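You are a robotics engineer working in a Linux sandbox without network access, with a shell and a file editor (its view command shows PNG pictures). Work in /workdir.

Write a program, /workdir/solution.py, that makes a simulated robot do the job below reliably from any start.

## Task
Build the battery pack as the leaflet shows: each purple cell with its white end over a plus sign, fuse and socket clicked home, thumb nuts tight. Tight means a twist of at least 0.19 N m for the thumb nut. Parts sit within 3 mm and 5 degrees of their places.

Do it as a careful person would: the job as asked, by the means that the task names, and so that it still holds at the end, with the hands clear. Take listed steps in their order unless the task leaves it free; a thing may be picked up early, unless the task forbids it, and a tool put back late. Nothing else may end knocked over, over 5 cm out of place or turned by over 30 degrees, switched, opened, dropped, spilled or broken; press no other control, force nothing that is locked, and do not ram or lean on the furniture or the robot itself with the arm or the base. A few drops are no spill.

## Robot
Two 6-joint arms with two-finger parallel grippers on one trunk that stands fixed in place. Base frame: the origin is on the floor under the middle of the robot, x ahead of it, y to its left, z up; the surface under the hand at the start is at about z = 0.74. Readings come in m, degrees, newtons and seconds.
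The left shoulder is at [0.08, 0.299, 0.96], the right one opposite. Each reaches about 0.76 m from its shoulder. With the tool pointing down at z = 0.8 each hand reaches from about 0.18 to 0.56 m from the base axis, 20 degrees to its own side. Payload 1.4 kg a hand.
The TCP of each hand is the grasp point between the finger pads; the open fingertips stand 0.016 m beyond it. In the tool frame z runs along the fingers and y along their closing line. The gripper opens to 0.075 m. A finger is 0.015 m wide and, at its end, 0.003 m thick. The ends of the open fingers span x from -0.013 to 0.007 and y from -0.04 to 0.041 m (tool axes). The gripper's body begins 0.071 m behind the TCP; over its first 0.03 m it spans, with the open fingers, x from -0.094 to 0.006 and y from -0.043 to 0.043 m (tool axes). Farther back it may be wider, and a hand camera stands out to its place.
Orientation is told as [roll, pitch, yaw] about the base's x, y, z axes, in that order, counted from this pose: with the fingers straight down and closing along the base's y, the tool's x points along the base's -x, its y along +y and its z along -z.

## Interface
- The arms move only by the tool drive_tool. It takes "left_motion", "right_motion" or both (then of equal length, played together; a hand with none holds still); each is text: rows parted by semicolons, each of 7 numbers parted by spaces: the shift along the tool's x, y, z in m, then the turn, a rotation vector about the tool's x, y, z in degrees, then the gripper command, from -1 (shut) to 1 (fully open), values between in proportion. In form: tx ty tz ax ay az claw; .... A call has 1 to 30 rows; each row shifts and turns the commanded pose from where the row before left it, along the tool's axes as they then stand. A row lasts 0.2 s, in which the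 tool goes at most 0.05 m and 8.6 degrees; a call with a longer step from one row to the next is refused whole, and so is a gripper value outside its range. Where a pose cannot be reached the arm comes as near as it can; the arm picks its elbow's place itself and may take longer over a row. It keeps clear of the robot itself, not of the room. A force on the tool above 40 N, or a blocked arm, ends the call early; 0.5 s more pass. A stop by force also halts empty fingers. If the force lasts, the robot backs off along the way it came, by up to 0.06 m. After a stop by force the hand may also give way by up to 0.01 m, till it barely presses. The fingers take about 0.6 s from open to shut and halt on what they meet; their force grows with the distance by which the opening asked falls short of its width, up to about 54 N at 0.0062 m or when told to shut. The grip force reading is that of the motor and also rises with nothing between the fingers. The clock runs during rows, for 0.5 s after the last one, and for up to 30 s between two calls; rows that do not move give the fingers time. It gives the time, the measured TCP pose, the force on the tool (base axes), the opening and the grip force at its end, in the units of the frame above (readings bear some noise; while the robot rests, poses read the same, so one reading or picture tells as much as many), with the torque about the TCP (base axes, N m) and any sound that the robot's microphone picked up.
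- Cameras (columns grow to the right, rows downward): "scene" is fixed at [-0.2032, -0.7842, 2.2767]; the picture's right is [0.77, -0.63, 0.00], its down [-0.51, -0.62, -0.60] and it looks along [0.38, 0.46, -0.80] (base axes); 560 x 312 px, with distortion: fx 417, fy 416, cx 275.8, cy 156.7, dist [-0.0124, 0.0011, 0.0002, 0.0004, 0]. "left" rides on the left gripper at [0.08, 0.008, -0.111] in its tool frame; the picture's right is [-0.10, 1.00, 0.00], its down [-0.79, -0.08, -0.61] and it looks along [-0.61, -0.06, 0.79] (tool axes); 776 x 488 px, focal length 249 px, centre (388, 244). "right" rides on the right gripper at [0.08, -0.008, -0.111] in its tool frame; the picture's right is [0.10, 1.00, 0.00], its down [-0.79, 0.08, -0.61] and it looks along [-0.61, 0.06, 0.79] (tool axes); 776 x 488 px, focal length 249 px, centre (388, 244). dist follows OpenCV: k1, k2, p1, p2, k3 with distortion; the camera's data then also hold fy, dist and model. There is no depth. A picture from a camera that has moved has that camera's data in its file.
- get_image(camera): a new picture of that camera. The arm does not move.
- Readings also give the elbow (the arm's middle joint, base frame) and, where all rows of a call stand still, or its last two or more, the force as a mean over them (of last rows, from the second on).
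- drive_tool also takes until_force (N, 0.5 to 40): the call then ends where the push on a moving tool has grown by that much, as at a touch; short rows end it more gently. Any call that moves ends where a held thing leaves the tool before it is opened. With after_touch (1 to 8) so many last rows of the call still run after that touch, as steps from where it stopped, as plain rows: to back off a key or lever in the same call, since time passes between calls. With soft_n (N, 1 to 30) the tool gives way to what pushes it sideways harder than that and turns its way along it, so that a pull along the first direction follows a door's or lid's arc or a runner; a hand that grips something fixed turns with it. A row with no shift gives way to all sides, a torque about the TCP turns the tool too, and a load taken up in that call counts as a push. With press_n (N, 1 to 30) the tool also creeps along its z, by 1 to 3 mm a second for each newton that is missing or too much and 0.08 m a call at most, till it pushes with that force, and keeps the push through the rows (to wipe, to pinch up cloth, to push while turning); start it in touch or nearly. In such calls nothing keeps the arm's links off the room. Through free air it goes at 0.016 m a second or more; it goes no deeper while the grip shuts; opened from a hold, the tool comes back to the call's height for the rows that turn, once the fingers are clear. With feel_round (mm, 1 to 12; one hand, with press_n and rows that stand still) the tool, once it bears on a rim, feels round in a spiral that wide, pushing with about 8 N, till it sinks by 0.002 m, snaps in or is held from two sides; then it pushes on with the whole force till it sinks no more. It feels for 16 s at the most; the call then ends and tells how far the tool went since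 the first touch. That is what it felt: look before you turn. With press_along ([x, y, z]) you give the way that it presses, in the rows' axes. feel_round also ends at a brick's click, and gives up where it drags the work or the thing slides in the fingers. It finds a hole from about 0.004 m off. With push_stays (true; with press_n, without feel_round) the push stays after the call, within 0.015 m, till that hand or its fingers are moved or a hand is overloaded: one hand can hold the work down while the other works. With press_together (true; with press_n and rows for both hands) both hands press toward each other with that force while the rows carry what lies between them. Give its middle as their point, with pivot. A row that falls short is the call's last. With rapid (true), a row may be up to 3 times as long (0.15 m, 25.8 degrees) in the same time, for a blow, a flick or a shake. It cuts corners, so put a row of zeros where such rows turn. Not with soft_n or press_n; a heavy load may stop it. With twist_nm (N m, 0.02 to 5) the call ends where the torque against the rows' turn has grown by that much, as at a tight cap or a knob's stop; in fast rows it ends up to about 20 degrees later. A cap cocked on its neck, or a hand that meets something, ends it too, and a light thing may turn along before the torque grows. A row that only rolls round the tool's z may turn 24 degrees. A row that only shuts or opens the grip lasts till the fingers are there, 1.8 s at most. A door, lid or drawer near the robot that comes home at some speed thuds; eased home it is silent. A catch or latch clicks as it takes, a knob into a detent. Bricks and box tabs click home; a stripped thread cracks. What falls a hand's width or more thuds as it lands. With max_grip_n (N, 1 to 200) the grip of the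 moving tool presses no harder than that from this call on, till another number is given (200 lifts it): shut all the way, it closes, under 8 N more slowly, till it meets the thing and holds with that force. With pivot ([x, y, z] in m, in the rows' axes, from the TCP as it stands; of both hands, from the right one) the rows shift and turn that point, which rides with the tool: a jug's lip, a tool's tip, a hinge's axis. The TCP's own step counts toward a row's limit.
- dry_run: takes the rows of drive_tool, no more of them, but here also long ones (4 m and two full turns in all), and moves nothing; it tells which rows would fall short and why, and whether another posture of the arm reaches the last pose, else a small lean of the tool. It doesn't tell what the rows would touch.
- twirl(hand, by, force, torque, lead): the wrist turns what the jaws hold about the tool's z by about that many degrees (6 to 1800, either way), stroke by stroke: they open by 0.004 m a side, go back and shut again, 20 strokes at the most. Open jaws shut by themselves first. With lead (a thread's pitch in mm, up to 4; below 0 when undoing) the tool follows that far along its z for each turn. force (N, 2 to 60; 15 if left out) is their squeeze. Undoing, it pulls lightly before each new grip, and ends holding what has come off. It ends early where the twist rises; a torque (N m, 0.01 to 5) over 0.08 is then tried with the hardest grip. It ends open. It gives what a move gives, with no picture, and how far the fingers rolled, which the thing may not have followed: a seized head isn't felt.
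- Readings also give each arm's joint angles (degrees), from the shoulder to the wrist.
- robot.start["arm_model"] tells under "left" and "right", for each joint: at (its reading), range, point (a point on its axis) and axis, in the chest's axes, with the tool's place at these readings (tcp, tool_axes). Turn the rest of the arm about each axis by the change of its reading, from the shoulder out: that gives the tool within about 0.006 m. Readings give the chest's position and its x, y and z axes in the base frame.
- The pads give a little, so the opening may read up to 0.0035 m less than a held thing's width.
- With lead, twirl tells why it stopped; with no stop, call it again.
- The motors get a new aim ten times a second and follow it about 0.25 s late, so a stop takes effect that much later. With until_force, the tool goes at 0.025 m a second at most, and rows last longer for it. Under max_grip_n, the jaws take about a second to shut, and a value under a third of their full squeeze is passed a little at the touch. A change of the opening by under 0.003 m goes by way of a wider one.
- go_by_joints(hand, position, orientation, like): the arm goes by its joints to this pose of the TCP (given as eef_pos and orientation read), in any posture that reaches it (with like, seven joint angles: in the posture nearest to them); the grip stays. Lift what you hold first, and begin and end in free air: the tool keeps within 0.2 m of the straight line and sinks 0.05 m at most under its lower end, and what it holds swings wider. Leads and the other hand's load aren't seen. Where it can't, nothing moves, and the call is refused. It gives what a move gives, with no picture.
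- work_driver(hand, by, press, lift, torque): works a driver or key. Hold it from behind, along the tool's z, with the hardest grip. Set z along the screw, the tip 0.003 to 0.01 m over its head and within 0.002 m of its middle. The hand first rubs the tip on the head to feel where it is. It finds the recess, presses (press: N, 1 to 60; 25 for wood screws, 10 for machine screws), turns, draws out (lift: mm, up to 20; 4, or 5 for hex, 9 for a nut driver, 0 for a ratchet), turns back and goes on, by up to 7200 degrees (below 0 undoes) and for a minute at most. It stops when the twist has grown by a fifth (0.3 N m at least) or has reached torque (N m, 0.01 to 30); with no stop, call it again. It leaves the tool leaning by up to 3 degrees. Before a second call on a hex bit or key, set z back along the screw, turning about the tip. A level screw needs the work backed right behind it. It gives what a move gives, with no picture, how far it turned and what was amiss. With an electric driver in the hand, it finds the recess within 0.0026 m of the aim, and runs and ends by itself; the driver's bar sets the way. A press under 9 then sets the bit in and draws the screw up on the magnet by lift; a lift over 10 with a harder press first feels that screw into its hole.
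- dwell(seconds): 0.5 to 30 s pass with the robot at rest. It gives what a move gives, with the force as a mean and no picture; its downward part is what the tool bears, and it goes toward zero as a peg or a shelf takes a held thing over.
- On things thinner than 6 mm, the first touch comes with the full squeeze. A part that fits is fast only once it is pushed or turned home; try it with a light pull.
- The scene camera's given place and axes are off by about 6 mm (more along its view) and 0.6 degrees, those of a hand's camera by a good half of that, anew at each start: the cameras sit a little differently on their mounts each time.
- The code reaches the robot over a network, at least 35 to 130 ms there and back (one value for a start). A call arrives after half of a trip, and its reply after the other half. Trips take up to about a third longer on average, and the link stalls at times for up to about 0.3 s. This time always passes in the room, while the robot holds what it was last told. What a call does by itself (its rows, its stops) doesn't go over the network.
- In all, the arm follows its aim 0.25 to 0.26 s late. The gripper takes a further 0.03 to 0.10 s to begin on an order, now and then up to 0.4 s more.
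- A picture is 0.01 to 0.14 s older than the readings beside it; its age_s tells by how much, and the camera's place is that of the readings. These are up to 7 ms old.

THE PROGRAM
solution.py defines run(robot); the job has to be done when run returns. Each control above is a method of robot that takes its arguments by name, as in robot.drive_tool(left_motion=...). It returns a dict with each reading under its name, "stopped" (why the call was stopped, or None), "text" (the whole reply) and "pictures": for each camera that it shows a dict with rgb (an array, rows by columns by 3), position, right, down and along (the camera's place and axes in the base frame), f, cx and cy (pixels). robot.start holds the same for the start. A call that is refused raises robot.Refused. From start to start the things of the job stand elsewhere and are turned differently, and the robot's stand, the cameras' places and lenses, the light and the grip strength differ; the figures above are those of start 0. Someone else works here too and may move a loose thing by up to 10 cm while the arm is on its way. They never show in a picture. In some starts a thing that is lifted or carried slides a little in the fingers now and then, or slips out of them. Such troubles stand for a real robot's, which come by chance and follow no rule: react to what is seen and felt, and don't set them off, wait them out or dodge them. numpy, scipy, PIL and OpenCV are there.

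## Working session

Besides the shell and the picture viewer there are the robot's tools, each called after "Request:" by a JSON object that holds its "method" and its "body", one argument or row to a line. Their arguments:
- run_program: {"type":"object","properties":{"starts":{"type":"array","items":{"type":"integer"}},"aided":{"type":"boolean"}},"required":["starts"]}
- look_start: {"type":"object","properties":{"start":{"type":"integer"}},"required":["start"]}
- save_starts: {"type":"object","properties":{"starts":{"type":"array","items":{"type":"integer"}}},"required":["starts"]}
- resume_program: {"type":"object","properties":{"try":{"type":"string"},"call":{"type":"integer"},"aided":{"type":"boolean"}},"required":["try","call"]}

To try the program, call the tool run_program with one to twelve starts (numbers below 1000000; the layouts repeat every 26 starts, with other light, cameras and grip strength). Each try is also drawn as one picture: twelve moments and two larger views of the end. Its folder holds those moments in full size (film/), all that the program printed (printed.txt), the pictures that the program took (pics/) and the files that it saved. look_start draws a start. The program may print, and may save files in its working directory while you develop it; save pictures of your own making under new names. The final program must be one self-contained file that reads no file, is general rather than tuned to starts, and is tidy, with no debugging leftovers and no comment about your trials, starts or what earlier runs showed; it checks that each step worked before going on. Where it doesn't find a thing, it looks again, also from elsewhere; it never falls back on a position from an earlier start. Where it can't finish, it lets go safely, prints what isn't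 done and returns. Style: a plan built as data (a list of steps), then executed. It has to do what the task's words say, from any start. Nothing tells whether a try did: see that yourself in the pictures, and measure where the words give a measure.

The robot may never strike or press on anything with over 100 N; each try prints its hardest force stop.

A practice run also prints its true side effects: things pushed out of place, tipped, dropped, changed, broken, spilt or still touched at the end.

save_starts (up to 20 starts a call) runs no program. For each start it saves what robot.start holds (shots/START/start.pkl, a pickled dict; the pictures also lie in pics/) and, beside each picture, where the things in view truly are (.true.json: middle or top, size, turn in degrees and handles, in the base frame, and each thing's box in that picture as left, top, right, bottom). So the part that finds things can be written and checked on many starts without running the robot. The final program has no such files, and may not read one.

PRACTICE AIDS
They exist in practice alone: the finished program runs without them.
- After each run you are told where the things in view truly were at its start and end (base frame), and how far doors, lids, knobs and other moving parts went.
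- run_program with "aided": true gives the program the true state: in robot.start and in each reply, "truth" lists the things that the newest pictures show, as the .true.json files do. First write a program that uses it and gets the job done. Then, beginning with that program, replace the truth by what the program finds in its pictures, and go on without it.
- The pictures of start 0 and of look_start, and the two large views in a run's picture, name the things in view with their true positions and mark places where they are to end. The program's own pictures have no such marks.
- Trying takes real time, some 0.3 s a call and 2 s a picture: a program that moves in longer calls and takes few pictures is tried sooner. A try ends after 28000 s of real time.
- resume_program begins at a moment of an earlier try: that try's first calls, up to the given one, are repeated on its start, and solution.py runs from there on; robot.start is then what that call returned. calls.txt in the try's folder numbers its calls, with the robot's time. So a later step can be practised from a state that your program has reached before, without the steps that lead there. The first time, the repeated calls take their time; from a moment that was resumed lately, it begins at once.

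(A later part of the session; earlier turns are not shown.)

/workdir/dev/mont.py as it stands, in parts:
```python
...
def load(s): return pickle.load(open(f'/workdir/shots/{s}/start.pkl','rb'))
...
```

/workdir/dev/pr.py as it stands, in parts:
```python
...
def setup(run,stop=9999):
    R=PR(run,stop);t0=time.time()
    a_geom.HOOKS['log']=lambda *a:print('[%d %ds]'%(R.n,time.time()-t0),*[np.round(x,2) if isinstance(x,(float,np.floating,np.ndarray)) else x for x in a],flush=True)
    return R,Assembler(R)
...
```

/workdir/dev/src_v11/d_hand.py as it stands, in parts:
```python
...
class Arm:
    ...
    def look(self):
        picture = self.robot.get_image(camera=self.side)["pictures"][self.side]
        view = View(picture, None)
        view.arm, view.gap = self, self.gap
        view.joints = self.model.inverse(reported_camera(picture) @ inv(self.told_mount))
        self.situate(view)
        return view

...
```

View /workdir/runs/045_start75/film.png

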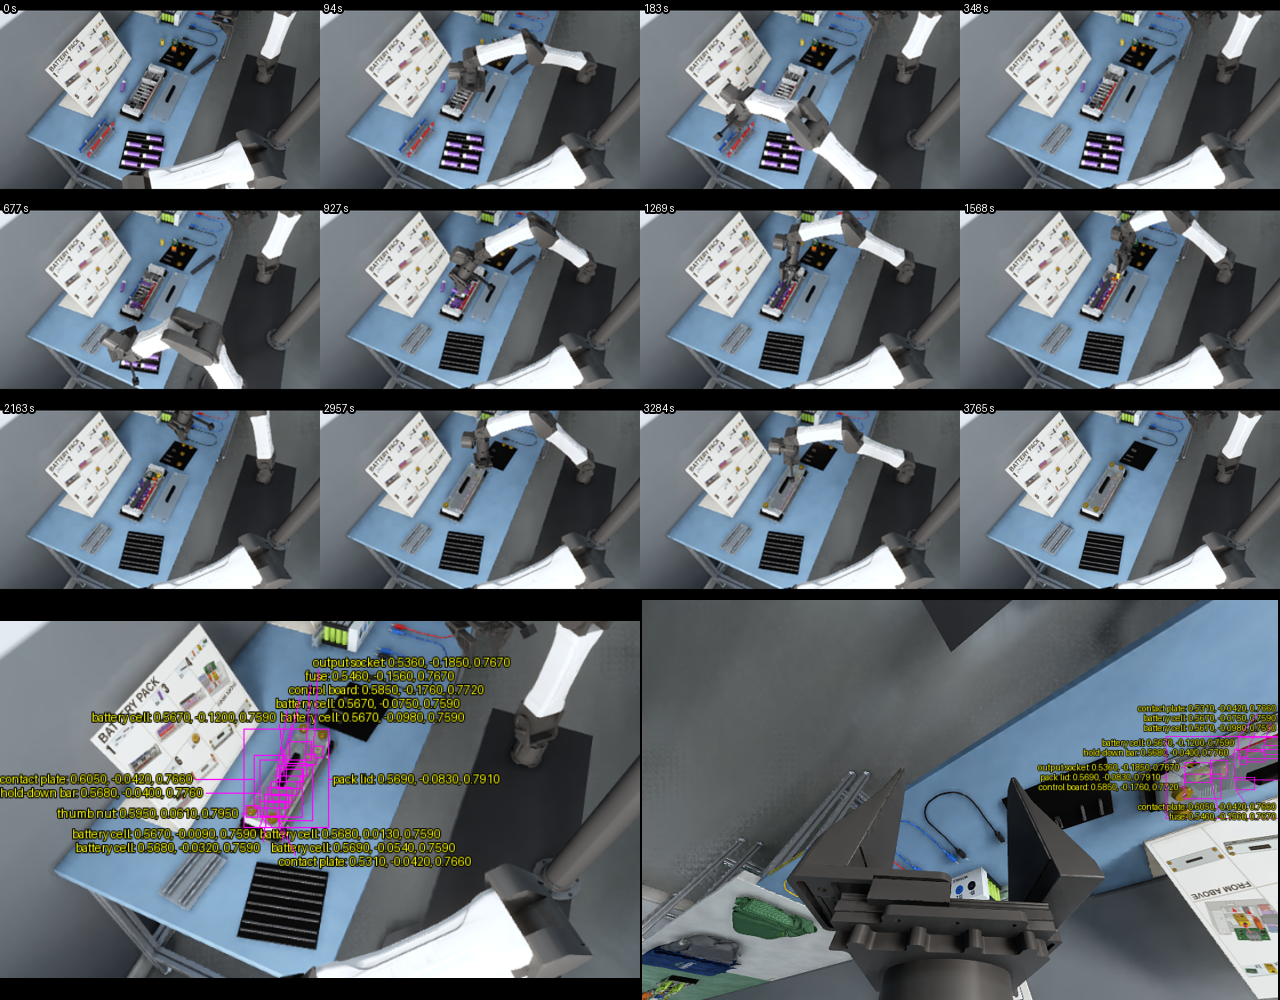

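```bash
cd /workdir/dev; grep -n "plus" src/*.py; cat pr.py; cat pv.py
```

```text
src/i_survey.py:151:        """Calibrates the arms and finds all things. Gives the side of the plus sign in each of the cells' places."""
src/l_job.py:14:def leaflet_seats(housing, plus_sides):
src/l_job.py:29:        return seat("cell %d" % (i + 1), CELL, (0, CELL_YS[i], 16.8), 90 - 90 * plus_sides[i], 32, 23, drops,
src/l_job.py:274:def build_plan(assembler, plus_sides):
src/l_job.py:276:    seats = leaflet_seats(assembler.housing.pose, plus_sides)
"""picture-only replay"""
from wrap import *
from l_job import *
import d_hand,json,glob,pickle,a_geom,time
class End(BaseException): pass
def pic(f):
    c=json.load(open(f));c['rgb']=np.ascontiguousarray(cv2.imread(f[:-4]+'png')[...,::-1]);return c
class PR:
    class Refused(Exception): pass
    def __init__(s,run,stop=9999):
        s.start=pickle.load(open('/workdir/shots/%s/start.pkl'%run.split('start')[1],'rb'))
        s.F=[f for f in sorted(glob.glob('/workdir/runs/%s/pics/*.json'%run)) if '/000_' not in f and 'true' not in f];s.n=0;s.stop=stop
    def get_image(s,camera):
        if s.n>=min(len(s.F),s.stop): raise End()
        if camera not in s.F[s.n]: print('SIDE MISMATCH at',s.n+1,camera);raise End()
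        s.n+=1;return {'pictures':{camera:pic(s.F[s.n-1])}}
def send(arm,aims,**o):
    arm.aim=aims[-1];arm.joints=arm.goal;arm.gap=arm.opening;arm.stopped=None;return True
Arm.send=send
def setup(run,stop=9999):
    R=PR(run,stop);t0=time.time()
    a_geom.HOOKS['log']=lambda *a:print('[%d %ds]'%(R.n,time.time()-t0),*[np.round(x,2) if isinstance(x,(float,np.floating,np.ndarray)) else x for x in a],flush=True)
    return R,Assembler(R)
def view_n(w,n,gap=75):
    R=w.arms[0].robot;R.n=n-1;R.stop=9999;a=w.arms['right' in R.F[n-1]];a.gap=gap;return a.look()
if __name__=='__main__':
    R,w=setup(sys.argv[1],int(sys.argv[2]))
    try:
        w.plus=w.survey();print([(t.kind.name,t.place.round().tolist(),round(t.score,2),t.sure) for t in w.scene.things])
        P(open('/tmp/%s.pkl'%sys.argv[1],'wb')).dump(w)
        plan=build_plan(w,w.plus);print([s.name for s in plan[:3]])
        plan[0].action(plan[0].subject)
    except End: pass
"""python pv.py RUN x y z half maxdist [from to]: crops of the pictures near a place"""
import sys,glob,json,cv2,numpy as np,os
run=sys.argv[1];p=np.array(list(map(float,sys.argv[2:5])));half=float(sys.argv[5]);md=float(sys.argv[6]);a,b=map(int,sys.argv[7:9]) if len(sys.argv)>7 else (0,9999)
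T=[]
for f in sorted(glob.glob('/workdir/runs/%s/pics/*.json'%run)):
    n=int(os.path.basename(f).split('_')[0]);c=json.load(open(f))
    if 'scene' in f or not a<=n<=b: continue
    d=p-c['position'];l=np.array([d@c['right'],d@c['down'],d@c['along']])
    if l[2]<.02 or np.linalg.norm(l)>md: continue
    u,v=l[:2]/l[2]*c['f']+[c['cx'],c['cy']]
    if not(0<u<776 and 0<v<488): continue
    h=half/l[2]*c['f'];im=cv2.imread(f[:-4]+'png');s=160/h
    t=cv2.warpAffine(im,np.array([[s,0,160-s*u],[0,s,160-s*v]]),(320,320),flags=cv2.INTER_CUBIC)
    cv2.putText(t,os.path.basename(f)[:-5],(3,14),0,.5,(0,255,255),1);T.append(t);print(os.path.basename(f)[:-5],c['position'],c['along'])
if len(T)>16: T=[T[i] for i in np.linspace(0,len(T)-1,16).astype(int)]
T+=[np.zeros((320,320,3),np.uint8)]*(-len(T)%4)
cv2.imwrite('/workdir/v/a.png',np.vstack([np.hstack(T[i:i+4]) for i in range(0,len(T),4)]))
```

```bash
cd /workdir/dev; sed -n 120,175p src/i_survey.py; grep -n "def read_\|def .*sign" -A28 src/*.py | head -70; python pv.py 045_start75 0.568 -0.015 0.755 0.06 0.26 0 330 | tail -70 | cut -c1-20 | tr '\n' ' '
```

```text
        """Pictures of the housing from postures as unlike as can be, to each other and to those seen from."""
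        options = np.vstack([self.scene.viewpoints(arm, apply(self.housing.pose, (0, y, 15)),
                                                   [(40, 0, 70), (45, 0, 130), (50, 0, 200)])[0] for y in (-90, 0, 90)])
        chosen, views = [], []
        for _ in range(9):
            apart = np.linalg.norm((options[:, None] - (seen + chosen)) * JOINT_WEIGHTS, axis=2).min(1)
            chosen.append(options[apart.argmax()])
        while chosen:
            with contextlib.suppress(Trouble):
                self.go(arm, chosen.pop(np.abs(chosen - arm.joints).sum(1).argmin()))
                views.append(arm.look())
        return views

    def calibrate(self, views, mounts):
        """A calibration, grown from each arm's best sight of the housing. A view that no other bears out is dropped."""
        for last_try in (False, False, True):
            sightings = self.first_sightings(views)
            first = sightings[0][1].pose
            calibration = Calibration(self.arms, dict(zip(self.arms, mounts)),
                                      shift(*first[:2, 3], JIG_LIFT) @ turn(Z, heading(first[:3, 0])))
            for view, fit in sightings:
                calibration.add(view, fit)
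            calibration.take(views)
            lone = [view for view, _ in sightings if len(calibration.sightings[view.arm]) < 2]
            log("calibrate", [len(calibration.sightings[arm]) for arm in self.arms])  # dev
            if last_try or not lone:
                return calibration
            views[:] = [view for view in views if view not in lone]
            calibration.undo(views)

    def survey(self):
        """Calibrates the arms and finds all things. Gives the side of the plus sign in each of the cells' places."""
        views, mounts = zip(*map(self.first_look, self.arms))
        views = sum(views, [])
        calibration = self.calibrate(views, mounts)
        self.housing = Thing(CASE, calibration.housing)
        self.scene.things.append(self.housing)
        self.scene.chart(views, TALLEST_PART)
        self.area = (self.scene.corner[0] - 40, WHOLE_BENCH[0][1]), (self.housing.place[0] + 190, self.scene.corner[1] + 40)
        for arm in self.arms[::-1]:
            views += self.circle_housing(arm, [view.joints for view in views if view.arm is arm])
        calibration.take(views)
        self.housing.pose = calibration.housing
        log("H", self.housing.place, heading(self.housing.pose[:3, 0]), [(len(calibration.sightings[a]), np.sqrt((calibration.misses(a) ** 2).mean()).round(2), round(a.sharpness, 2)) for a in self.arms])  # dev
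        overhead = Overhead(views, *self.area)
        for wanted in INVENTORY * 2:
            find(self.scene, overhead, wanted)
        self.scene.things += [Thing(RACK, thing.pose) for thing in self.scene.things
                              if thing.kind in PLATES and thing.place[2] > 18]
        self.scene.chart(views, 0)
        log("found", len(self.scene.things), " ".join("%s%.2f" % (t.kind.name[:3], t.score) for t in self.scene.things))  # dev
        self.views = views  # dev
        dark = overhead.share((BLACK, DARK), 12)
        marks = apply(self.housing.pose, grid((22, 26, -22, -26), CELL_YS, 0)).reshape(2, 2, -1, 3)
        log("marks", dark[overhead.cells(marks)].mean(1).round(2).tolist())  # dev
        return np.where(np.subtract(*dark[overhead.cells(marks)].mean(1)) > 0, 1, -1)
064_right [0.3751, 0 070_right [0.5708, - 075_right [0.5226, - 089_left [0.4449, 0. 105_left [0.5459, 0. 145_right [0.5709, - 148_right [0.5713, - 159_right [0.5812, - 163_right [0.5836, - 165_right [0.4735, - 168_right [0.5203, - 170_right [0.5469, - 194_left [0.5444, 0. 199_left [0.5424, 0. 209_left [0.5355, 0. 212_left [0.534, 0.1 216_right [0.5401, - 218_right [0.4031, - 220_right [0.4149, 0 224_right [0.5815, - 239_right [0.4418, - 246_right [0.4491, - 250_right [0.4476, - 302_right [0.4471, - 305_right [0.4464, - 324_right [0.449, -0 
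```

Request:
{"method": "save_starts", "body": {
  "starts": [75,56]
}}

```text
shots/75: start.pkl, pics/000_scene.true.json, pics/000_right.true.json, pics/000_left.true.json
shots/56: start.pkl, pics/000_scene.true.json, pics/000_right.true.json, pics/000_left.true.json
```

View /workdir/v/a.png

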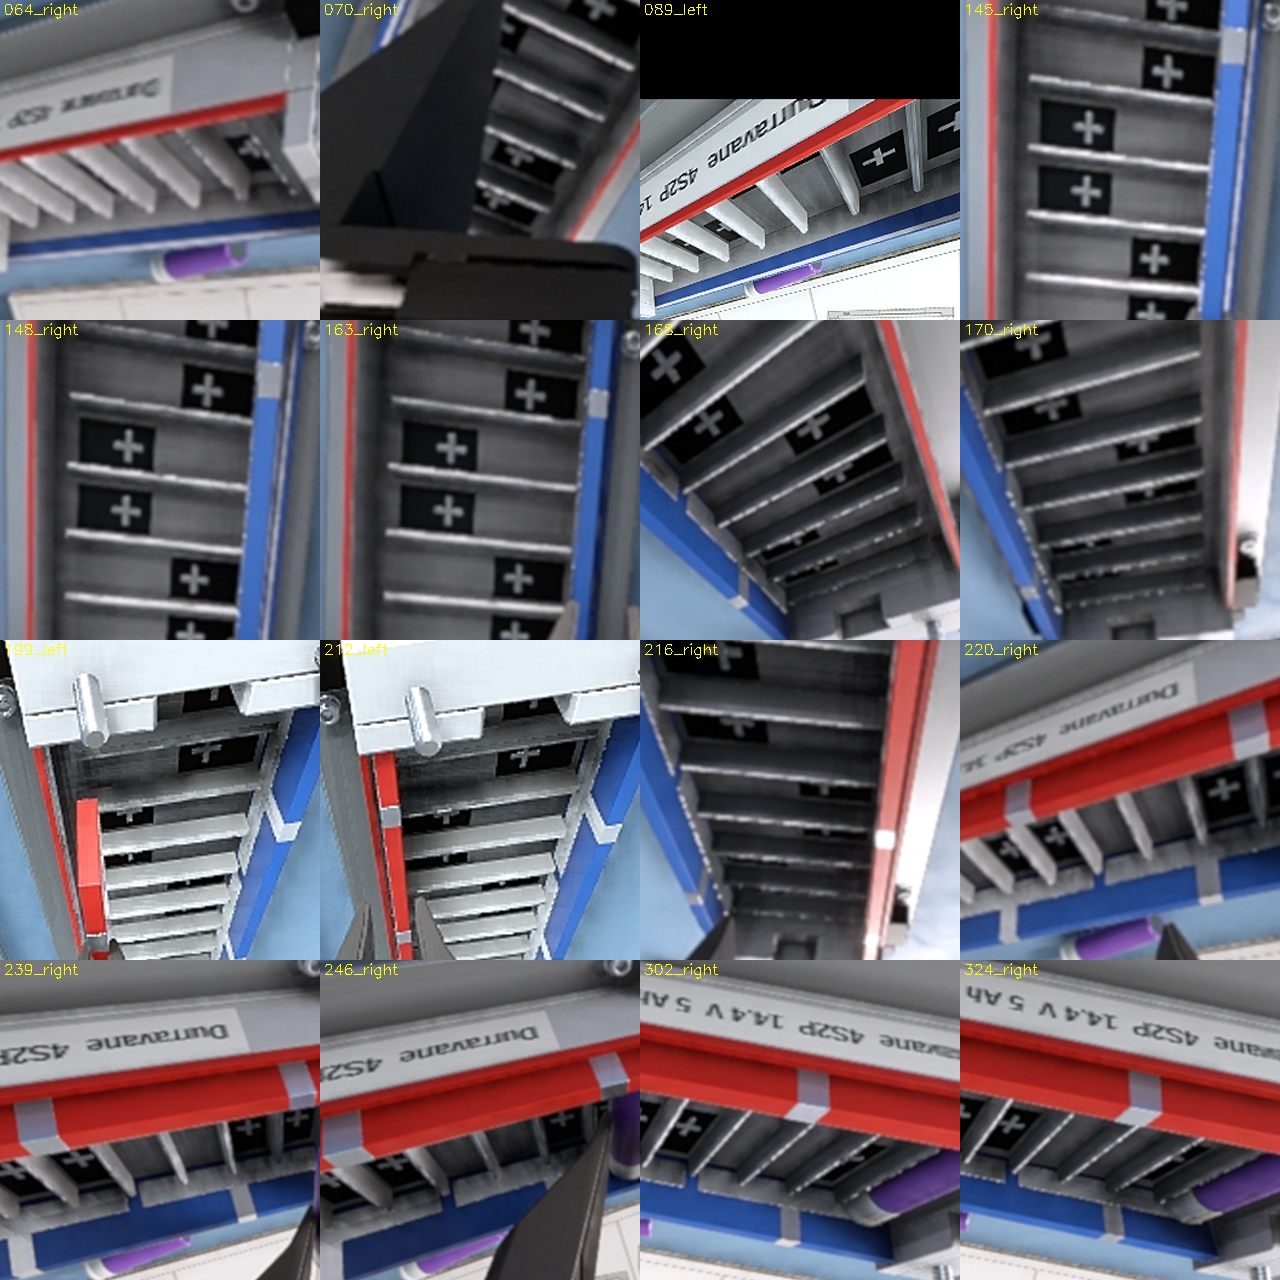

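```bash
cd /workdir/dev; nproc; (timeout 100 python pr.py 045_start75 52 > /tmp/p75.txt 2>&1 &) ; timeout 100 python pr.py 045_start56 70 > /tmp/p56.txt 2>&1; cut -c1-400 /tmp/p75.txt | tail -12; echo; cut -c1-300 /tmp/p56.txt | tail -30; tail -25 ../runs/045_start56/calls.txt | cut -c1-260
```

```text
2
[24 15s] calibrate [9, 10]
SIDE MISMATCH at 40 left

[24 14s] calibrate [9, 10]
[33 25s] H [ 568.8 -142.2    2. ] -0.56 [(9, 0.93, 0.68), (18, 1.43, 0.57)]
[33 53s]     marks 0.65 [-1, -2, -14, -12] 5
[33 57s]     marks 0.71 [0, -2, -13, -9] 5
[33 58s] found 24 hou0.00 mat0.71 tra0.44 lid0.60 bar0.47 cel0.75 cel0.75 cel0.75 cel0.74 nut0.73 cel0.73 nut0.73 cel0.72 cel0.72 soc0.71 fus0.64 cel0.64 boa0.61 red0.54 blu0.51 nut0.48 nut0.46 rac0.00 rac0.00
[33 58s] marks [[0.8199999928474426, 0.949999988079071, 0.0, 0.09000000357627869, 0.8500000238418579, 0.8299999833106995, 0.17000000178813934, 0.009999999776482582], [0.3100000023841858, 0.2800000011920929, 0.6000000238418579, 0.6800000071525574, 0.4099999964237213, 0.4399999976158142, 0.66000002622
[('housing', [569.0, -142.0, 2.0], 0.0, False), ('mat', [546.0, -440.0, 1.0], 0.71, False), ('tray', [438.0, 173.0, -0.0], 0.44, False), ('lid', [419.0, -151.0, 20.0], 0.6, False), ('bar', [410.0, -464.0, 5.0], 0.47, False), ('cell', [478.0, 194.0, 13.0], 0.75, True), ('cell', [478.0, 151.0, 13.0], 
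[33 63s]   behind cell [668.5 -90.7   8. ] 5.09 5.95
[33 67s]   behind red plate [655.6 159.2  21.5] 0.73 0.73
['blue plate', 'red plate', 'cell 1']
[33 72s]   match blue plate 0.51 -> [] [ 0.  0.  0. -0. -0.  0.]
[33 80s]   match blue plate 0.0 -> [] [ 0.  0.  0. -0. -0.  0.]
[33 85s]   match blue plate 0.0 -> [] [ 0.  0.  0. -0. -0.  0.]
[45 96s]   match blue plate 0.0 -> [0.73] [ 0.3  0.1 -1.  -0.1  0.1 -0.1]
[48 96s]   match blue plate 0.73 -> [0.7] [-1.   0.3 -0.7 -0.9  1.8 -0.1]
[48 97s]   plan first 2.66 last 3.28 direct 10.84
[48 97s]   move blue plate [694. 181.  20.] left w 5.2 open 19.2 skew 0.0 lift 0.0 cost 2.51 joints [ 2. 69. 33. 49. 38. 52.] direct
[49 97s]     hover 0.29 0.53 203 [-4.5  3.7 -1.7 -0.   0.   0.1]
[49 97s]     settle 0.11 0.06 [0. 0. 0. 0. 0. 0.]
[49 97s]     down [-0.1 -0.  -0.1 -0.   0.  -0. ] [-0.1 -0.3  0. ]
[49 97s]     gap 0 of 5.2
blue plate: the fingers did not get hold of the blue plate
[49 97s] TROUBLE the fingers did not get hold of the blue plate
96 180.9 s drive_tool
97 181.0 s get_image
98 184.8 s drive_tool
99 184.9 s get_image
100 189.6 s drive_tool
101 191.4 s drive_tool
102 191.4 s get_image
103 193.1 s drive_tool
104 194.9 s drive_tool
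105 196.7 s drive_tool
106 197.6 s drive_tool
107 199.8 s drive_tool
108 203.7 s drive_tool
109 205.5 s drive_tool
110 205.5 s get_image
111 207.7 s drive_tool
112 208.8 s drive_tool
113 211.1 s drive_tool
114 211.9 s go_by_joints
115 214.4 s drive_tool
116 216.2 s drive_tool
117 216.2 s get_image
118 218.8 s drive_tool
119 220.1 s drive_tool
120 222.3 s drive_tool
```

View /workdir/runs/045_start56/film.png

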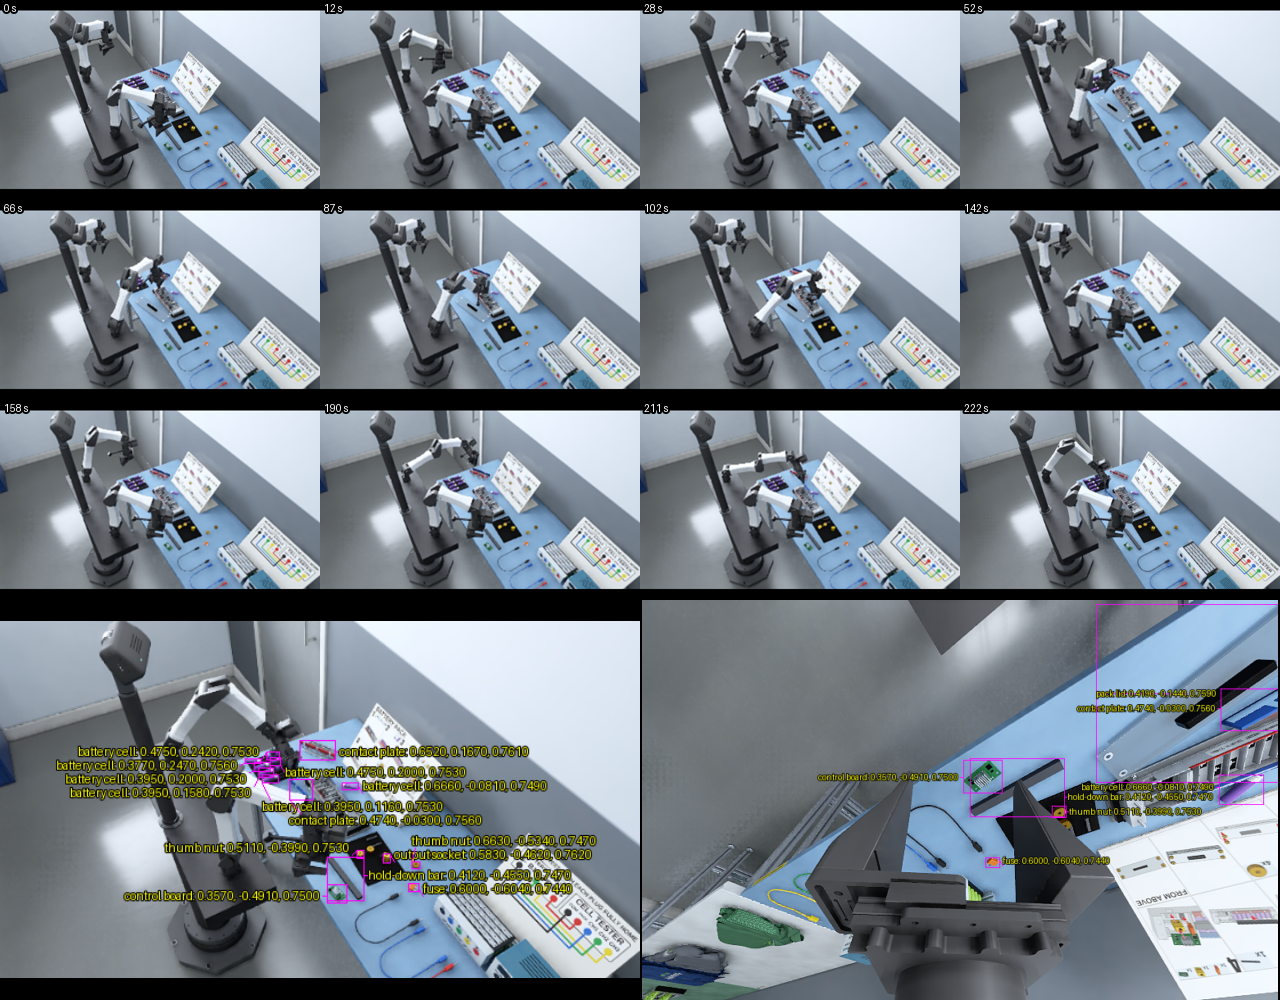

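```bash
cd /workdir/dev; cat > m75.py <<'E'
from pr import *
import i_survey
run=sys.argv[1]
R,w=setup(run)
def circle(self,arm,seen):
    V=[]
    while len(V)<9 and arm.side in R.F[R.n]:
        c=json.load(open(R.F[R.n]));V.append(arm.look())
    return V
print([os.path.basename(f)[:-5] for f in R.F[:50]])
E
sed -i '1i import os' m75.py; python m75.py 045_start75; python m75.py 045_start56; sed -n 1,119p src/i_survey.py; grep -n "class Overhead" -A50 src/*.py | cut -d- -f3- 
```

```text
['003_left', '006_left', '008_left', '010_left', '013_left', '015_left', '018_left', '020_left', '022_left', '025_left', '027_left', '029_left', '033_right', '035_right', '038_right', '040_right', '042_right', '045_right', '047_right', '050_right', '052_right', '054_right', '057_right', '059_right', '062_right', '064_right', '067_right', '070_right', '072_right', '075_right', '077_right', '080_right', '082_right', '086_left', '089_left', '091_left', '093_left', '096_left', '098_left', '1001_right', '1003_right', '1005_right', '1007_right', '1010_right', '101_left', '1020_right', '1023_right', '1029_right', '1032_right', '1035_right']
['003_left', '006_left', '008_left', '011_left', '013_left', '015_left', '018_left', '020_left', '022_left', '025_left', '027_left', '029_left', '033_right', '035_right', '038_right', '040_right', '042_right', '045_right', '047_right', '050_right', '052_right', '054_right', '057_right', '059_right', '062_right', '064_right', '066_right', '069_right', '071_right', '073_right', '076_right', '079_right', '081_right', '086_left', '088_left', '090_left', '093_left', '095_left', '097_left', '100_left', '102_left', '104_left', '106_left', '109_left', '111_left', '114_left', '116_left', '118_left', '122_left', '131_left']
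from h_find import *  # dev

# ---------------------------------------------------------------- looking round

# Rows of places for the first look round: x, and how far the hand tips forward.
NEAR_ROWS = ((250, -8), (370, 0))
FAR_ROWS = ((470, 15), (520, 30))
WORK_DEPTH = 300.0
SWEEP_YS = {"left": (410, 200, 0), "right": (-500, -290, -90)}
INVENTORY = ({MAT: 1, TRAY: 1}, {BAR: 1, LID: 1},
             {RED_PLATE: 1, BLUE_PLATE: 1, CELL: 8, FUSE: 1, NUT: 4, SOCKET: 1, BOARD: 1})
HELD_BACK = 18.0
CAMERA_TILTS = ((0, 0), (0, 5), (0, -5), (5, 0), (-5, 0), (5, 5), (-5, 5), (5, -5), (-5, -5))
JOINT_WEIGHTS = np.array([2, 1.5, 1, 1, 1, 0.7])


def tilted_guess(view, at, degrees):
    """The pose in which a view shows a thing that seems to lie there, if the camera is tilted by so much about x and y."""
    eye = view.camera[:3, 3]
    tilt = shift(*eye) @ turn(X, degrees[0]) @ turn(Y, degrees[1]) @ shift(*-eye)
    ray = apply(inv(tilt), at[:3, 3]) - eye
    return tilt @ pose(eye + ray * (at[2, 3] - eye[2]) / ray[2], at[:3, :3])


def spot_housing(views, hint=None):
    """The view that shows the housing best, and the fit to it."""
    area = ((300, -420), (720, 320)) if hint is None else (hint[:2, 3] - (110, 230), hint[:2, 3] + (110, 230))
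    matches = [(*match, view) for view in views for match in
               Overhead([view], *area).search(HOUSING_PATTERN, np.arange(-20, 21, 2), 1, 0)]
    matches = [match[1:] for match in sorted(matches, key=lambda match: -match[0])[:4]]
    matches += [] if hint is None else [(hint, view) for view in best_views(views, hint[:3, 3], 2)]
    for tilt in CAMERA_TILTS:
        fits = [(view, fit_housing(view, tilted_guess(view, at, tilt), 0.75)) for at, view in matches]
        note("   spot", tilt, [(round(f.share, 2), f.count, f.pose[:3, 3].round()) for v, f in fits])  # dev
        fits = [(view, fit) for view, fit in fits if fit.share > 0.5 and fit.support > 150]
        if fits:
            return max(fits, key=lambda pair: pair[1].share * pair[1].support)
    return None


class Lookout:
    """Moves the arms about with empty hands, and keeps the scene true to what their cameras show."""

    def __init__(self, robot):
        self.arms = [Arm(robot, side) for side in ("left", "right")]
        self.scene, self.housing, self.working, self.area, self.farthest = Scene(), None, self.arms[1], None, np.inf

    def go(self, arm, joints, opening=FULL_GAP, points=None, skip=()):
        """Takes an arm to a joint pose, once the other arm is out of its way. The points are those that need room."""
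        if self.working not in (None, arm):
            self.park()
        self.working = arm
        points = hand_points(opening) if points is None else points
        if arm.astray:
            arm.get_bearings()
        if opening > arm.opening + 5 and self.scene.clearance(arm.tool, points, skip)[0] < 8:
            arm.follow(self.scene.raised(arm, arm.goal, arm.tool[2, 3] + 40))
        arm.opening = opening
        way = self.scene.way(arm, joints, points, skip)
        if arm.follow(way, 36) and np.linalg.norm((arm.tool - arm.meant)[:3, 3]) < HELD_BACK:
            return
        reason = arm.stopped or "it is held back"
        if not arm.stopped or "force" in reason:
            self.scene.cruise = min(max(self.scene.cruise + 40, 100), 145)
        if not arm.stopped:
            arm.follow(way[::-1])
        raise Trouble("the %s arm was stopped on its way: %s" % (arm.side, reason))

    def park(self):
        arm = self.working
        if arm:
            self.go(arm, arm.joints_for(tool_pose((230, 470 * arm.sign, 230), 40 * arm.sign)))
            self.working = None

    def sweep(self, arm, rows, aside=0.0, ys=None):
        """Pictures from rows of places high above the bench; each is drawn back till it is in reach."""
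        views = []
        for k, y in enumerate(np.add(ys or SWEEP_YS[arm.side], aside)):
            for x, forward in rows[::(-1) ** k]:
                yaw = 0.4 * heading((x, y) - arm.model.foot[:2])
                tools = np.array([tool_pose((min(x, self.farthest) - back, y, 190), yaw, forward)
                                  for back in range(0, 200, 10)])
                joints = arm.joints_for(tools)
                easy = (arm.model.slack(joints) > 6) & (self.scene.clearance(tools, hand_points(FULL_GAP)) > 0)
                if easy.any():
                    with contextlib.suppress(Trouble):
                        self.go(arm, joints[easy.argmax()], (75, 50, 25, 8)[len(views) % 4], hand_points(FULL_GAP))
                        views.append(arm.look())
        return views

    def first_look(self, arm):
        """An arm's first pictures, and how well they tell its camera's seat."""
        views = self.sweep(arm, NEAR_ROWS)
        arm.balance, information = colour_balance(views), measure_mount(arm, views)
        for view in views:
            arm.situate(view)
        glimpse = Scene()
        glimpse.chart(views, 0)
        self.farthest = glimpse.corner[0] + WORK_DEPTH
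        return views + self.sweep(arm, FAR_ROWS), information

    def first_sightings(self, views):
        """Each arm's best sight of the housing. One that has none looks again, where the other has seen it."""
        sightings = {arm: spot_housing([view for view in views if view.arm is arm]) for arm in self.arms}
        for aside, arm in itertools.product((0, -70, 70), self.arms[::-1]):
            if not sightings[arm]:
                hint = next((sighting[1].pose for sighting in sightings.values() if sighting), None)
                if hint is None:
                    more = self.sweep(arm, FAR_ROWS, aside or 35)
                else:
                    x, y = hint[:2, 3]
                    more = self.sweep(arm, ((x - 70, 0), (x - 15, 10)), aside, (y + 70 * arm.sign, y))
                sightings[arm] = spot_housing(more, hint)
                views += more
        if not all(sightings.values()):
            raise Trouble("the housing was not found")
        return list(sightings.values())

    def circle_housing(self, arm, seen):
src/c_vision.py:299:class Overhead:
    """The views merged into maps of a patch of the bench, as if seen from straight above."""

    def __init__(self, views, low, high, step=2.0):
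        self.views, self.low, self.step = views, np.array(low[:2], float), step
        self.x, self.y = (np.arange(a, b, step, dtype=np.float32) for a, b in zip(low[:2], high))
        self.layers = {}

    def layer(self, view, height):
        """The view's tint at each cell of the level plane at that height."""
        seen = inv(view.camera) @ shift(*self.low, height)
        plane = seen[:3, [1, 0, 3]] * [self.step, self.step, 1]
        lens = np.array([[view.focal, 0, view.centre[0]], [0, view.focal, view.centre[1]], [0, 0, 1]])
        return cv2.warpPerspective(view.tints, lens @ plane, (len(self.y), len(self.x)),
                                   flags=cv2.WARP_INVERSE_MAP | cv2.INTER_NEAREST)

    def weights(self):
        """For each view, how much it counts at each cell: the more, the steeper it looks down on it."""
        cameras = np.array([view.camera[:3, 3] for view in self.views], np.float32)
        return [np.rint(255 * (z * z / ((self.x[:, None] - x) ** 2 + (self.y - y) ** 2 + z * z)) ** 3).astype(np.uint8)
                for x, y, z in cameras]

    def share(self, tints, height):
        """At each cell, the share of the views that show one of the tints."""
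        if height not in self.layers:
            votes = np.zeros((13, len(self.x) * len(self.y)), np.uint16)
            for view, weight in zip(self.views, self.weights):
                near = np.flatnonzero(weight > 1)
                votes[self.layer(view, height).ravel()[near], near] += weight.ravel()[near]
            votes[UNSEEN] = 0
            self.layers[height] = (votes * (np.float32(255) / (votes.sum(0, np.float32) + 1))).astype(np.uint8)
        return self.layers[height][list(tints)].sum(0, np.float32).reshape(len(self.x), -1) / 255

    def cells(self, points):
        index = np.rint((points[..., :2] - self.low) / self.step).astype(int)
        return np.clip(index[..., 0], 0, len(self.x) - 1), np.clip(index[..., 1], 0, len(self.y) - 1)

    def search(self, pattern, yaws, count, apart):
        """The best matches of a pattern, as (score, level pose on the bench), `apart` mm from each other.

        A pattern lists (weight, tints, height, points); its first entry tells where to try it."""
        maps = [self.share(tints, height) for _, tints, height, _ in pattern]
        anchor = pattern[0][3].mean(0)
        near = cv2.blur(maps[0], (5, 5))[::2, ::2]
        spots = np.argwhere(near > 0.25 * min(near.max(), 0.8) + 0.01) * 2
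        if not len(spots):
            return []
        border = int(260 / self.step)
        width = len(self.y) + 2 * border
        maps = [np.pad(shares, border).ravel() for shares in maps]
```

```bash
cd /workdir/dev; sed -n 72,204p src/g_scene.py; cat src/d_hand.py
```

```text
        heights[overhead.share((BLACK, PURPLE), 0) > 0.6] = 0
        bare = (overhead.share((BENCH,), 0) > 0.6).astype(np.uint8)
        wide = cv2.morphologyEx(bare, cv2.MORPH_OPEN, square(4))
        front, left = np.flatnonzero(wide.sum(1) > 15)[0], np.flatnonzero(wide.sum(0) > 8)[-1]
        heights[:front + 8], heights[:, left - 6:] = 0, 0
        for thing in self.things:
            cells = np.column_stack(overhead.cells(apply(thing.pose, thing.kind.body.corners))[::-1])
            outline = cv2.convexHull(cells.astype(np.int32))
            cv2.fillConvexPoly(heights, outline, 0)
            if thing.kind.holds and not self.ground(thing.place):
                cv2.polylines(cv2.fillConvexPoly(bare, outline, 1), [outline], True, 1, 4)
        heights = cv2.morphologyEx(heights * (heights > 60), cv2.MORPH_OPEN, square(11))
        self.heights = np.maximum(cv2.morphologyEx(heights, cv2.MORPH_CLOSE, square(13)), least_height)
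        self.wide_heights = cv2.dilate(self.heights, cv2.getStructuringElement(cv2.MORPH_ELLIPSE, (15, 15)))
        self.bare = overhead.step * cv2.distanceTransform(np.pad(bare[1:-1, 1:-1], 1), cv2.DIST_L2, 3)
        self.area, self.corner = Overhead([], *WHOLE_BENCH, overhead.step), (overhead.x[front], overhead.y[left])

    def around(self, place, reach, skip=()):
        """The shapes and poses of the things near a place."""
        return [(thing.kind.shape, thing.pose) for thing in self.things
                if thing not in skip and thing.kind not in (MAT, TRAY)
                and np.linalg.norm(np.clip(place, *thing.bounds()) - place) < reach]

    def behind(self, thing, place, reach):
        """The same, for the things that may hide a thing at that place or show round it. The lid veils them all."""
        return [] if thing.kind is LID else self.around(place, reach, [thing])

    def on_bench(self, place):
        return (place[..., 0] > self.corner[0]) & (place[..., 1] < self.corner[1])

    def is_tall(self, place):
        return self.heights[self.area.cells(place)] > 60

    def is_dark(self, place):
        """Whether a place is at the mat or the tray, whose ribs and edges look like those of a dark part."""
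        return any(thing.kind in (MAT, TRAY) and thing.distance([[*place[:2], 3]])[0] < 6 for thing in self.things)

    def wrist_room(self, arm, joints):
        """How far the wrist's motor stays above the tall things."""
        if not self.area:
            return np.full(joints.shape[:-1], np.inf)
        end = (arm.base @ arm.model.frames(joints)[4] @ (-MOTOR_REACH, 0, 0, 1))[..., :3]
        return end[..., 2] - MOTOR_RADIUS - self.wide_heights[self.area.cells(end)]

    def ground(self, place):
        """The height of the bench, or of the mat or tray on it."""
        return max([0.0] + [thing.kind.body.solids[0].corners[:, 2].max() for thing in self.things
                            if thing.kind in (MAT, TRAY) and thing.distance([[*place[:2], thing.place[2] + 2]])[0] < 0])

    def clearance(self, frames, points, skip=(), enough=15.0, floor=0.0):
        """For each frame: the room that points riding on it have, beyond what they need."""
        frames = np.reshape(frames, (-1, 4, 4))
        world = (points[:, :3] @ frames[:, :3, :3].transpose(0, 2, 1) + frames[:, None, :3, 3]).astype(np.float32)
        ahead, high = world[..., 0], world[..., 2]
        room = np.minimum(off_stand(ahead, high), np.minimum(high - floor, ahead - TRUNK_X))
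        shoulder = np.hypot(ahead - SHOULDER_X, np.abs(world[..., 1]) - SHOULDER_Y) - SHOULDER_RADIUS
        room = np.minimum(room, np.maximum(shoulder, high - SHOULDER_Z))
        if self.area:
            room = np.minimum(room, high - self.heights[self.area.cells(world)])
        room = (room - points[:, 3]).min(1, initial=enough)
        frame, point = np.nonzero((high < 75 + enough) & (room > -3)[:, None])
        world = world[frame, point]
        for thing in self.things:
            if thing not in skip:
                low, high = thing.bounds()
                near = np.flatnonzero(((world > low - enough - 8) & (world < high + enough + 8)).all(1))
                for batch in np.array_split(near, len(near) // 4000 + 1) if len(near) else ():
                    distance = thing.distance(world[batch])
                    np.minimum.at(room, frame[batch], distance - points[point[batch], 3])
        return room

    @staticmethod
    def raised(arm, joints, height, drawn_in=0.0):
        """Joints with the tool at least at that height, and drawn in by so much; by more where the arm is too short."""
        tool = arm.tool_at(joints)
        rise = max(height - tool[2, 3], 0)
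        inward = unit((arm.model.foot - tool[:3, 3]) * [1, 1, 0])
        options = arm.joints_for(np.array([shift(*rise * (Z + k * inward) + drawn_in * inward) @ tool
                                           for k in (0, 0.15, 0.3, 0.6)]))
        return arm.model.clip(options[np.argmax(np.minimum(arm.model.slack(options), 1))])

    def way(self, arm, goal, points, skip=()):
        """Joint waypoints to the goal that keep the points clear of all things, also of unseen parts.

        A route is a height, and how far the arm is drawn in on leaving and on arriving; the lowest and straightest
        one with room enough is taken. It may begin in a tight spot, but then gets no tighter."""
        def lifted(joints, height, drawn_in):
            """From an end of the way up to the route; by the stand, this goes forward first."""
            low = arm.tool_at(joints)[2, 3]
            out = min(drawn_in, 0)
            steps = [(0, 0), *((z, out) for z in np.arange(low, height, 25)), (height, out), (height, drawn_in)]
            return [self.raised(arm, joints, *step) for step in steps]

        def room_on(waypoints, may_begin_tight):
            """The least room on a route. What it lacks at its ends is not counted near these."""
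            path = np.vstack([np.linspace(a, b, int(np.abs(b - a).max() / 1.5) + 1)
                              for a, b in zip(waypoints, waypoints[1:])] + [goal])
            tools, wrist = arm.tool_at(path), self.wrist_room(arm, path)
            rooms = np.min([self.clearance(tools, points, skip, floor=TALLEST_PART - BERTH),
                            wrist + BERTH - min(wrist[0], wrist[-1], BERTH), stand_room(arm, path) + 2], 0)
            least = rooms.min()
            if least < 0 and may_begin_tight:
                least = max(least, min(rooms[np.argmax(rooms >= 0):].min(), least - rooms[0] + 1))
            nearness = np.clip(1.5 - np.linalg.norm(tools[:, None, :3, 3] - tools[[0, -1], :3, 3], axis=2) / 40, 0, 1)
            grace = (nearness * np.maximum(BERTH - rooms[[0, -1]], 0)).max(1)
            return least if least < 0 else max((rooms + grace).min(), 0)

        straight = [(height, 0, 0) for height in (0, 55, 70, 85, 100, 120, 145, 180, 220, 280) if height >= self.cruise]
        bent = [(height, *bend) for bend in ((50, 50), (0, 70), (70, 0), (120, 120), (-30, -30), (0, -80), (-80, 0))
                for height in (90, 145, 220, 280) if height >= self.cruise]
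        most, best = -np.inf, None
        for height, leaving, arriving in straight + bent:
            waypoints = np.array(lifted(arm.goal, height, leaving) + lifted(goal, height, arriving)[::-1] + [goal])
            room = room_on(waypoints, height >= 90)
            if room > most + 2 * (most >= 0):
                most, best = room, waypoints
            if room > BERTH - 0.5 or most >= 7 and (height, leaving, arriving) == straight[-1]:
                break
        if most < 0:
            raise Blocked("there is no free way for the %s arm" % arm.side)
        return best

    def viewpoints(self, arm, target, spots):
        """Free joint poses in which the target lies at one of the spots of the tool's frame."""
        bearing = heading(target - arm.model.foot)
        turns = np.array([tool_pose(target, bearing + yaw, forward)
                          for yaw in range(-100, 101, 20) for forward in (-32, -15, 0, 15, 30, 42, 54)])
        tools = np.concatenate([turns @ shift(*-np.array(spot, float)) for spot in spots])
        joints = arm.joints_for(tools)
        good = np.flatnonzero((arm.model.slack(joints) > 5) & (self.wrist_room(arm, joints) > 5) & (stand_room(arm, joints) > 10)
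                              & (behind_stand((tools @ arm.mount)[:, :3, 3], target) < -10))
        good = good[self.clearance(tools[good], hand_points(FULL_GAP), floor=TALLEST_PART - 18) >= 14]
        return joints[good], tools[good] @ arm.mount
from b_arm import *  # dev
from c_vision import *  # dev

# ---------------------------------------------------------------- the hand

# Friction leaves each joint so many degrees behind its aim.
DEAD_BANDS = np.array([0.05, 0.3, 0.1, 0.5, 0.45, 0.5])
MOST_LAG = 1.6
MOST_PRESS_N = 30.0
FULL_GAP = 75.0
TIP = 16.0
# Sections of a finger: tool z, front x, outer and inner face counted from half the gap.
FINGER_SECTIONS = ((TIP, -5.4, 2.74, 0.13), (2, -18, 5.24, 0.13), (-11, -29.8, 7.63, 0.96),
                   (-40, -56.4, 19.84, 2.88), (-54, -72, 28, 3.0))
FINGER_BACK = 5.65
FINGER_CORNERS = 16
HAND_HULL = np.vstack([grid((-95, 8), (-43, 43), (-58, -80, -100)), grid((-78, 7), (-48, 48), -60),
                       grid(95, (-20, 20), (-104, -132))])


class Trouble(Exception):
    """A step went wrong."""


class Blocked(Trouble):
    """An arm has no free way."""


class Missing(Trouble):
    """A thing is nowhere on the bench."""


class Stuck(Exception):
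    """Trying again won't help."""


def hand_shape(gap):
    solids = [box((-94, 3), (-42, 42), (-66, -85), "hand", 0),
              box((-80, -7), (-39, 39), (-85, -104), "hand", 0),
              rod(2, (-43, 0), 31, (-100, -210), "hand", 0)]
    for side in (1, -1):
        for k in range(4):
            corners = [(x, side * (gap / 2 + y), z) for z, front, outer, inner in FINGER_SECTIONS[k:k + 2]
                       for x, y in ((front, inner), (FINGER_BACK, inner), (FINGER_BACK, outer), (front, inner + 1.5))]
            edges = [(0, 4), (2, 6)] * (k < 3) + [(0, 1), (1, 2), (2, 3), (3, 0)] * (k == 0)
            solids.append(hull(corners, "hand", edges, 1.5))
        solids.append(box((-80, 7), (0, side * (gap / 2 + 29)), (-54, -72), "hand", 0))
    return Shape(solids)


@functools.lru_cache(maxsize=64)
def hand_points(gap):
    """Points on the hand and its camera, the fingers' corners last; a fourth column has the room that each needs."""
    points = [grid(np.linspace(-95, 8, 6), np.linspace(-43, 43, 5), (-58, -100)),
              grid((-78, -35, 7), (-gap / 2 - 29, gap / 2 + 29), (-54, -72)),
              grid((70, 95), (-20, 0, 20), (-104, -132)), grid((20, 45), (-15, 15), -116),
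              grid((-75, -43, -11), (-31, 0, 31), (-140, -190))]
    corners = []
    for side in (1, -1):
        rings = [[(x, side * (gap / 2 + y), z) for x, y in (
            (front, inner), (FINGER_BACK, inner), (FINGER_BACK, outer), (front / 2, 0.8 * outer), (front, inner + 1.5))]
            for z, front, outer, inner in FINGER_SECTIONS]
        corners += [np.array(ring)[[2, 4]] for ring in rings[:4]]
        points += [rings[0], along(*rings[0][:2], 2.5)[0], along(rings[0][2], rings[0][4], 2.5)[0]]
        for step, lower, upper in zip((2.5, 4, 8, 12), rings, rings[1:]):
            points += [along(a, b, step)[0] for a, b in zip(lower, upper)]
    points = np.vstack(points + corners)
    return np.c_[points, 0.04 * np.hypot(points[:, 0], points[:, 2] - TIP)]


def reported_camera(picture):
    axes = Rotation.from_matrix(np.array([picture[k] for k in ("right", "down", "along")]).T).as_matrix()
    return pose(np.array(picture["position"]) * 1000 - BENCH_Z * Z, axes)


class Arm:
    """One arm. Its poses are true poses: the readings, corrected by the calibration.

    goal: where the joints are meant to be. aim: what the motors are told for that. drag: on which side of its
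    dead band each joint is, from -1 to 1. lag: what else keeps them off their aim. error: the move that takes
    the scene to where this arm, as it stands, sees it."""

    def __init__(self, robot, side):
        self.robot, self.side = robot, side
        self.sign = 1 if side == "left" else -1
        self.model = Kinematics(robot.start, side)
        self.offsets, self.give, self.base = np.zeros(6), USUAL_GIVE, np.eye(4)
        self.clicks = 0
        self.read(robot.start)
        self.told_mount = inv(self.model.forward(self.joints)) @ reported_camera(robot.start["pictures"][side])
        self.mount, self.balance, self.sharpness = self.told_mount, np.ones(3, np.float32), 1.0
        self.goal, self.aim, self.drag, self.lag = self.joints, self.joints, np.zeros(6), np.zeros(6)
        self.error = np.eye(4)
        self.opening, self.astray = FULL_GAP, False

    def read(self, reply):
        name = self.side + "_"
        axes = Rotation.from_euler("xyz", reply[name + "orientation"], degrees=True).as_matrix()
        told = pose(np.array(reply[name + "eef_pos"]) * 1000 - BENCH_Z * Z, axes) @ POINTING_DOWN
        self.joints = self.model.inverse(told)
        self.gap = reply[name + "finger_gap"] * 1000
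        self.force = np.array(reply[name + "wrist_force"])
        self.moment = np.array(reply[name + "moment"])
        self.stopped = reply["stopped"] or ("out of reach" if "out of reach" in reply["text"] else None)
        self.clicks += "snap" in reply["text"] or "click" in reply["text"]
        extra = [l for l in reply["text"].split("\n") if not l.startswith(("stops so far", "left_", "right_", "chest", "clock", "left joints allow", "right joints allow"))]  # dev
        if self.stopped or extra: log("    TEXT", self.stopped, "|", extra)  # dev

    def tool_at(self, joints):
        return self.base @ self.model.forward(joints + self.offsets + self.give * self.model.weight_torques(joints))

    def joints_for(self, tools):
        joints = self.model.inverse(inv(self.base) @ tools) - self.offsets
        return joints - self.give * self.model.weight_torques(joints)

    @property
    def tool(self):
        return self.tool_at(self.joints)

    @property
    def meant(self):
        return self.tool_at(self.goal)

    def send(self, aims, **options):
        """Plays one row for each joint aim. Tells whether they all ran."""
        tools = self.model.forward(np.vstack([self.aim, aims]))
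        claw = np.clip(2 * self.opening / FULL_GAP - 1, -1, 1)
        rows = [" ".join(f"{v:.6f}" for v in (*step[:3, 3] / 1000, *np.degrees(rotvec(step)), claw))
                for step in inv(tools[:-1]) @ tools[1:]]
        for first in range(0, len(rows), 30):
            motion = {self.side + "_motion": "; ".join(rows[first:first + 30])}
            try:
                self.read(self.robot.drive_tool(**motion, **options))
            except self.robot.Refused as refusal:
                self.stopped, self.lag = str(refusal), np.zeros(6)
                log("REFUSED", refusal)  # dev
            if self.stopped or "press_n" in options:
                self.goal, self.aim, self.drag, self.astray = self.joints, self.joints, np.zeros(6), True
                return False
        self.aim = aims[-1]
        return True

    def play(self, goals, **options):
        """Takes the joints through one goal a row, aiming beyond each by their dead bands."""
        aims, side = [], self.drag
        for goal in goals:
            side = np.clip(side + (goal - self.goal) / 0.08, -1, 1)
            self.goal, self.drag = goal, self.drag + np.clip(side - self.drag, -0.7, 0.7)
            aims.append(goal + self.lag + DEAD_BANDS * self.drag)
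        return self.send(aims, **options)

    def get_bearings(self):
        """Rows are steps from the last aim. After a stop, this sets that aim anew; the hand must be in free air."""
        tool = self.model.forward(self.joints)
        angles = Rotation.from_matrix((tool @ POINTING_DOWN)[:3, :3]).as_euler("xyz", degrees=True)
        aim = self.joints
        with contextlib.suppress(self.robot.Refused):
            self.read(self.robot.go_by_joints(hand=self.side, orientation=angles.tolist(),
                                              position=((tool[:3, 3] + BENCH_Z * Z) / 1000).tolist()))
            self.goal, self.aim, self.drag, self.astray = aim, aim, np.zeros(6), False
        self.lag = self.lag / max(np.abs(self.lag).max(), 1)

    def follow(self, waypoints, pace=30.0, **options):
        """Goes through joint waypoints, at some `pace` mm a row at most, starting and ending smoothly."""
        corners = np.vstack([self.goal, waypoints])
        fine = np.vstack([np.linspace(a, b, 8, endpoint=False) for a, b in zip(corners, corners[1:])] + [corners[-1]])
        tools = self.model.forward(fine)
        steps = inv(tools[:-1]) @ tools[1:]
        turns = np.degrees(Rotation.from_matrix(steps[:, :3, :3]).magnitude())
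        rows = np.maximum(np.linalg.norm(steps[:, :3, 3], axis=1) / pace, turns / min(7.5, pace / 3))
        rows = np.r_[0, np.cumsum(rows + 1e-9)]
        count = int(np.ceil(rows[-1])) + 4
        speeds = np.minimum(1, (np.minimum(np.arange(count), np.arange(count)[::-1]) + 0.5) / 3.5)
        marks = np.cumsum(speeds) / speeds.sum() * rows[-1]
        return self.play(np.array([np.interp(marks, rows, column) for column in fine.T]).T, **options)

    def glide(self, target, pace=8.0, **options):
        """Goes straight to a tool pose."""
        start = self.meant
        tools = [nudged(start, share * difference(target, start)) for share in np.linspace(0.1, 1, 10)]
        return self.follow(self.model.clip(self.joints_for(np.array(tools))), pace, **options)

    def learn_lag(self, trust, most=MOST_LAG):
        """After a free move: notes how far the joints stay from their goal. If that is very far, the aim may be astray."""
        miss = self.goal - self.joints
        if np.abs(miss).max() < 1.5 * most:
            self.lag = np.clip(self.lag + trust * miss, -most, most)
        self.astray |= max(np.abs(self.lag).max(), np.abs(miss).max() / 1.5) >= MOST_LAG

    def bear_down(self, force, slides=np.zeros((3, 3)), **options):
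        """Presses straight down, and slides along a way meanwhile if told to; the rows' axes are those of the readings."""
        if force > MOST_PRESS_N:
            self.glide(shift(z=-25) @ self.tool, 5, until_force=force)
            return
        here, below = self.model.forward(self.joints_for(np.array([self.tool, shift(z=-5) @ self.tool])))
        joints = self.joints_for(np.array([shift(*slide) @ self.tool for slide in slides]))
        self.send(self.aim + joints - joints[0], press_n=force,
                  press_along=unit((inv(here) @ below)[:3, 3]).tolist(), **options)

    def grip(self, opening, **options):
        self.opening = opening
        return self.send([self.aim], **options)

    def look(self):
        picture = self.robot.get_image(camera=self.side)["pictures"][self.side]
        view = View(picture, None)
        view.arm, view.gap = self, self.gap
        view.joints = self.model.inverse(reported_camera(picture) @ inv(self.told_mount))
        self.situate(view)
        return view

    def situate(self, view):
        view.camera = self.tool_at(view.joints) @ self.mount
        view.balance = self.balance
        view.riders = [(hand_shape(view.gap), inv(self.mount))]
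```

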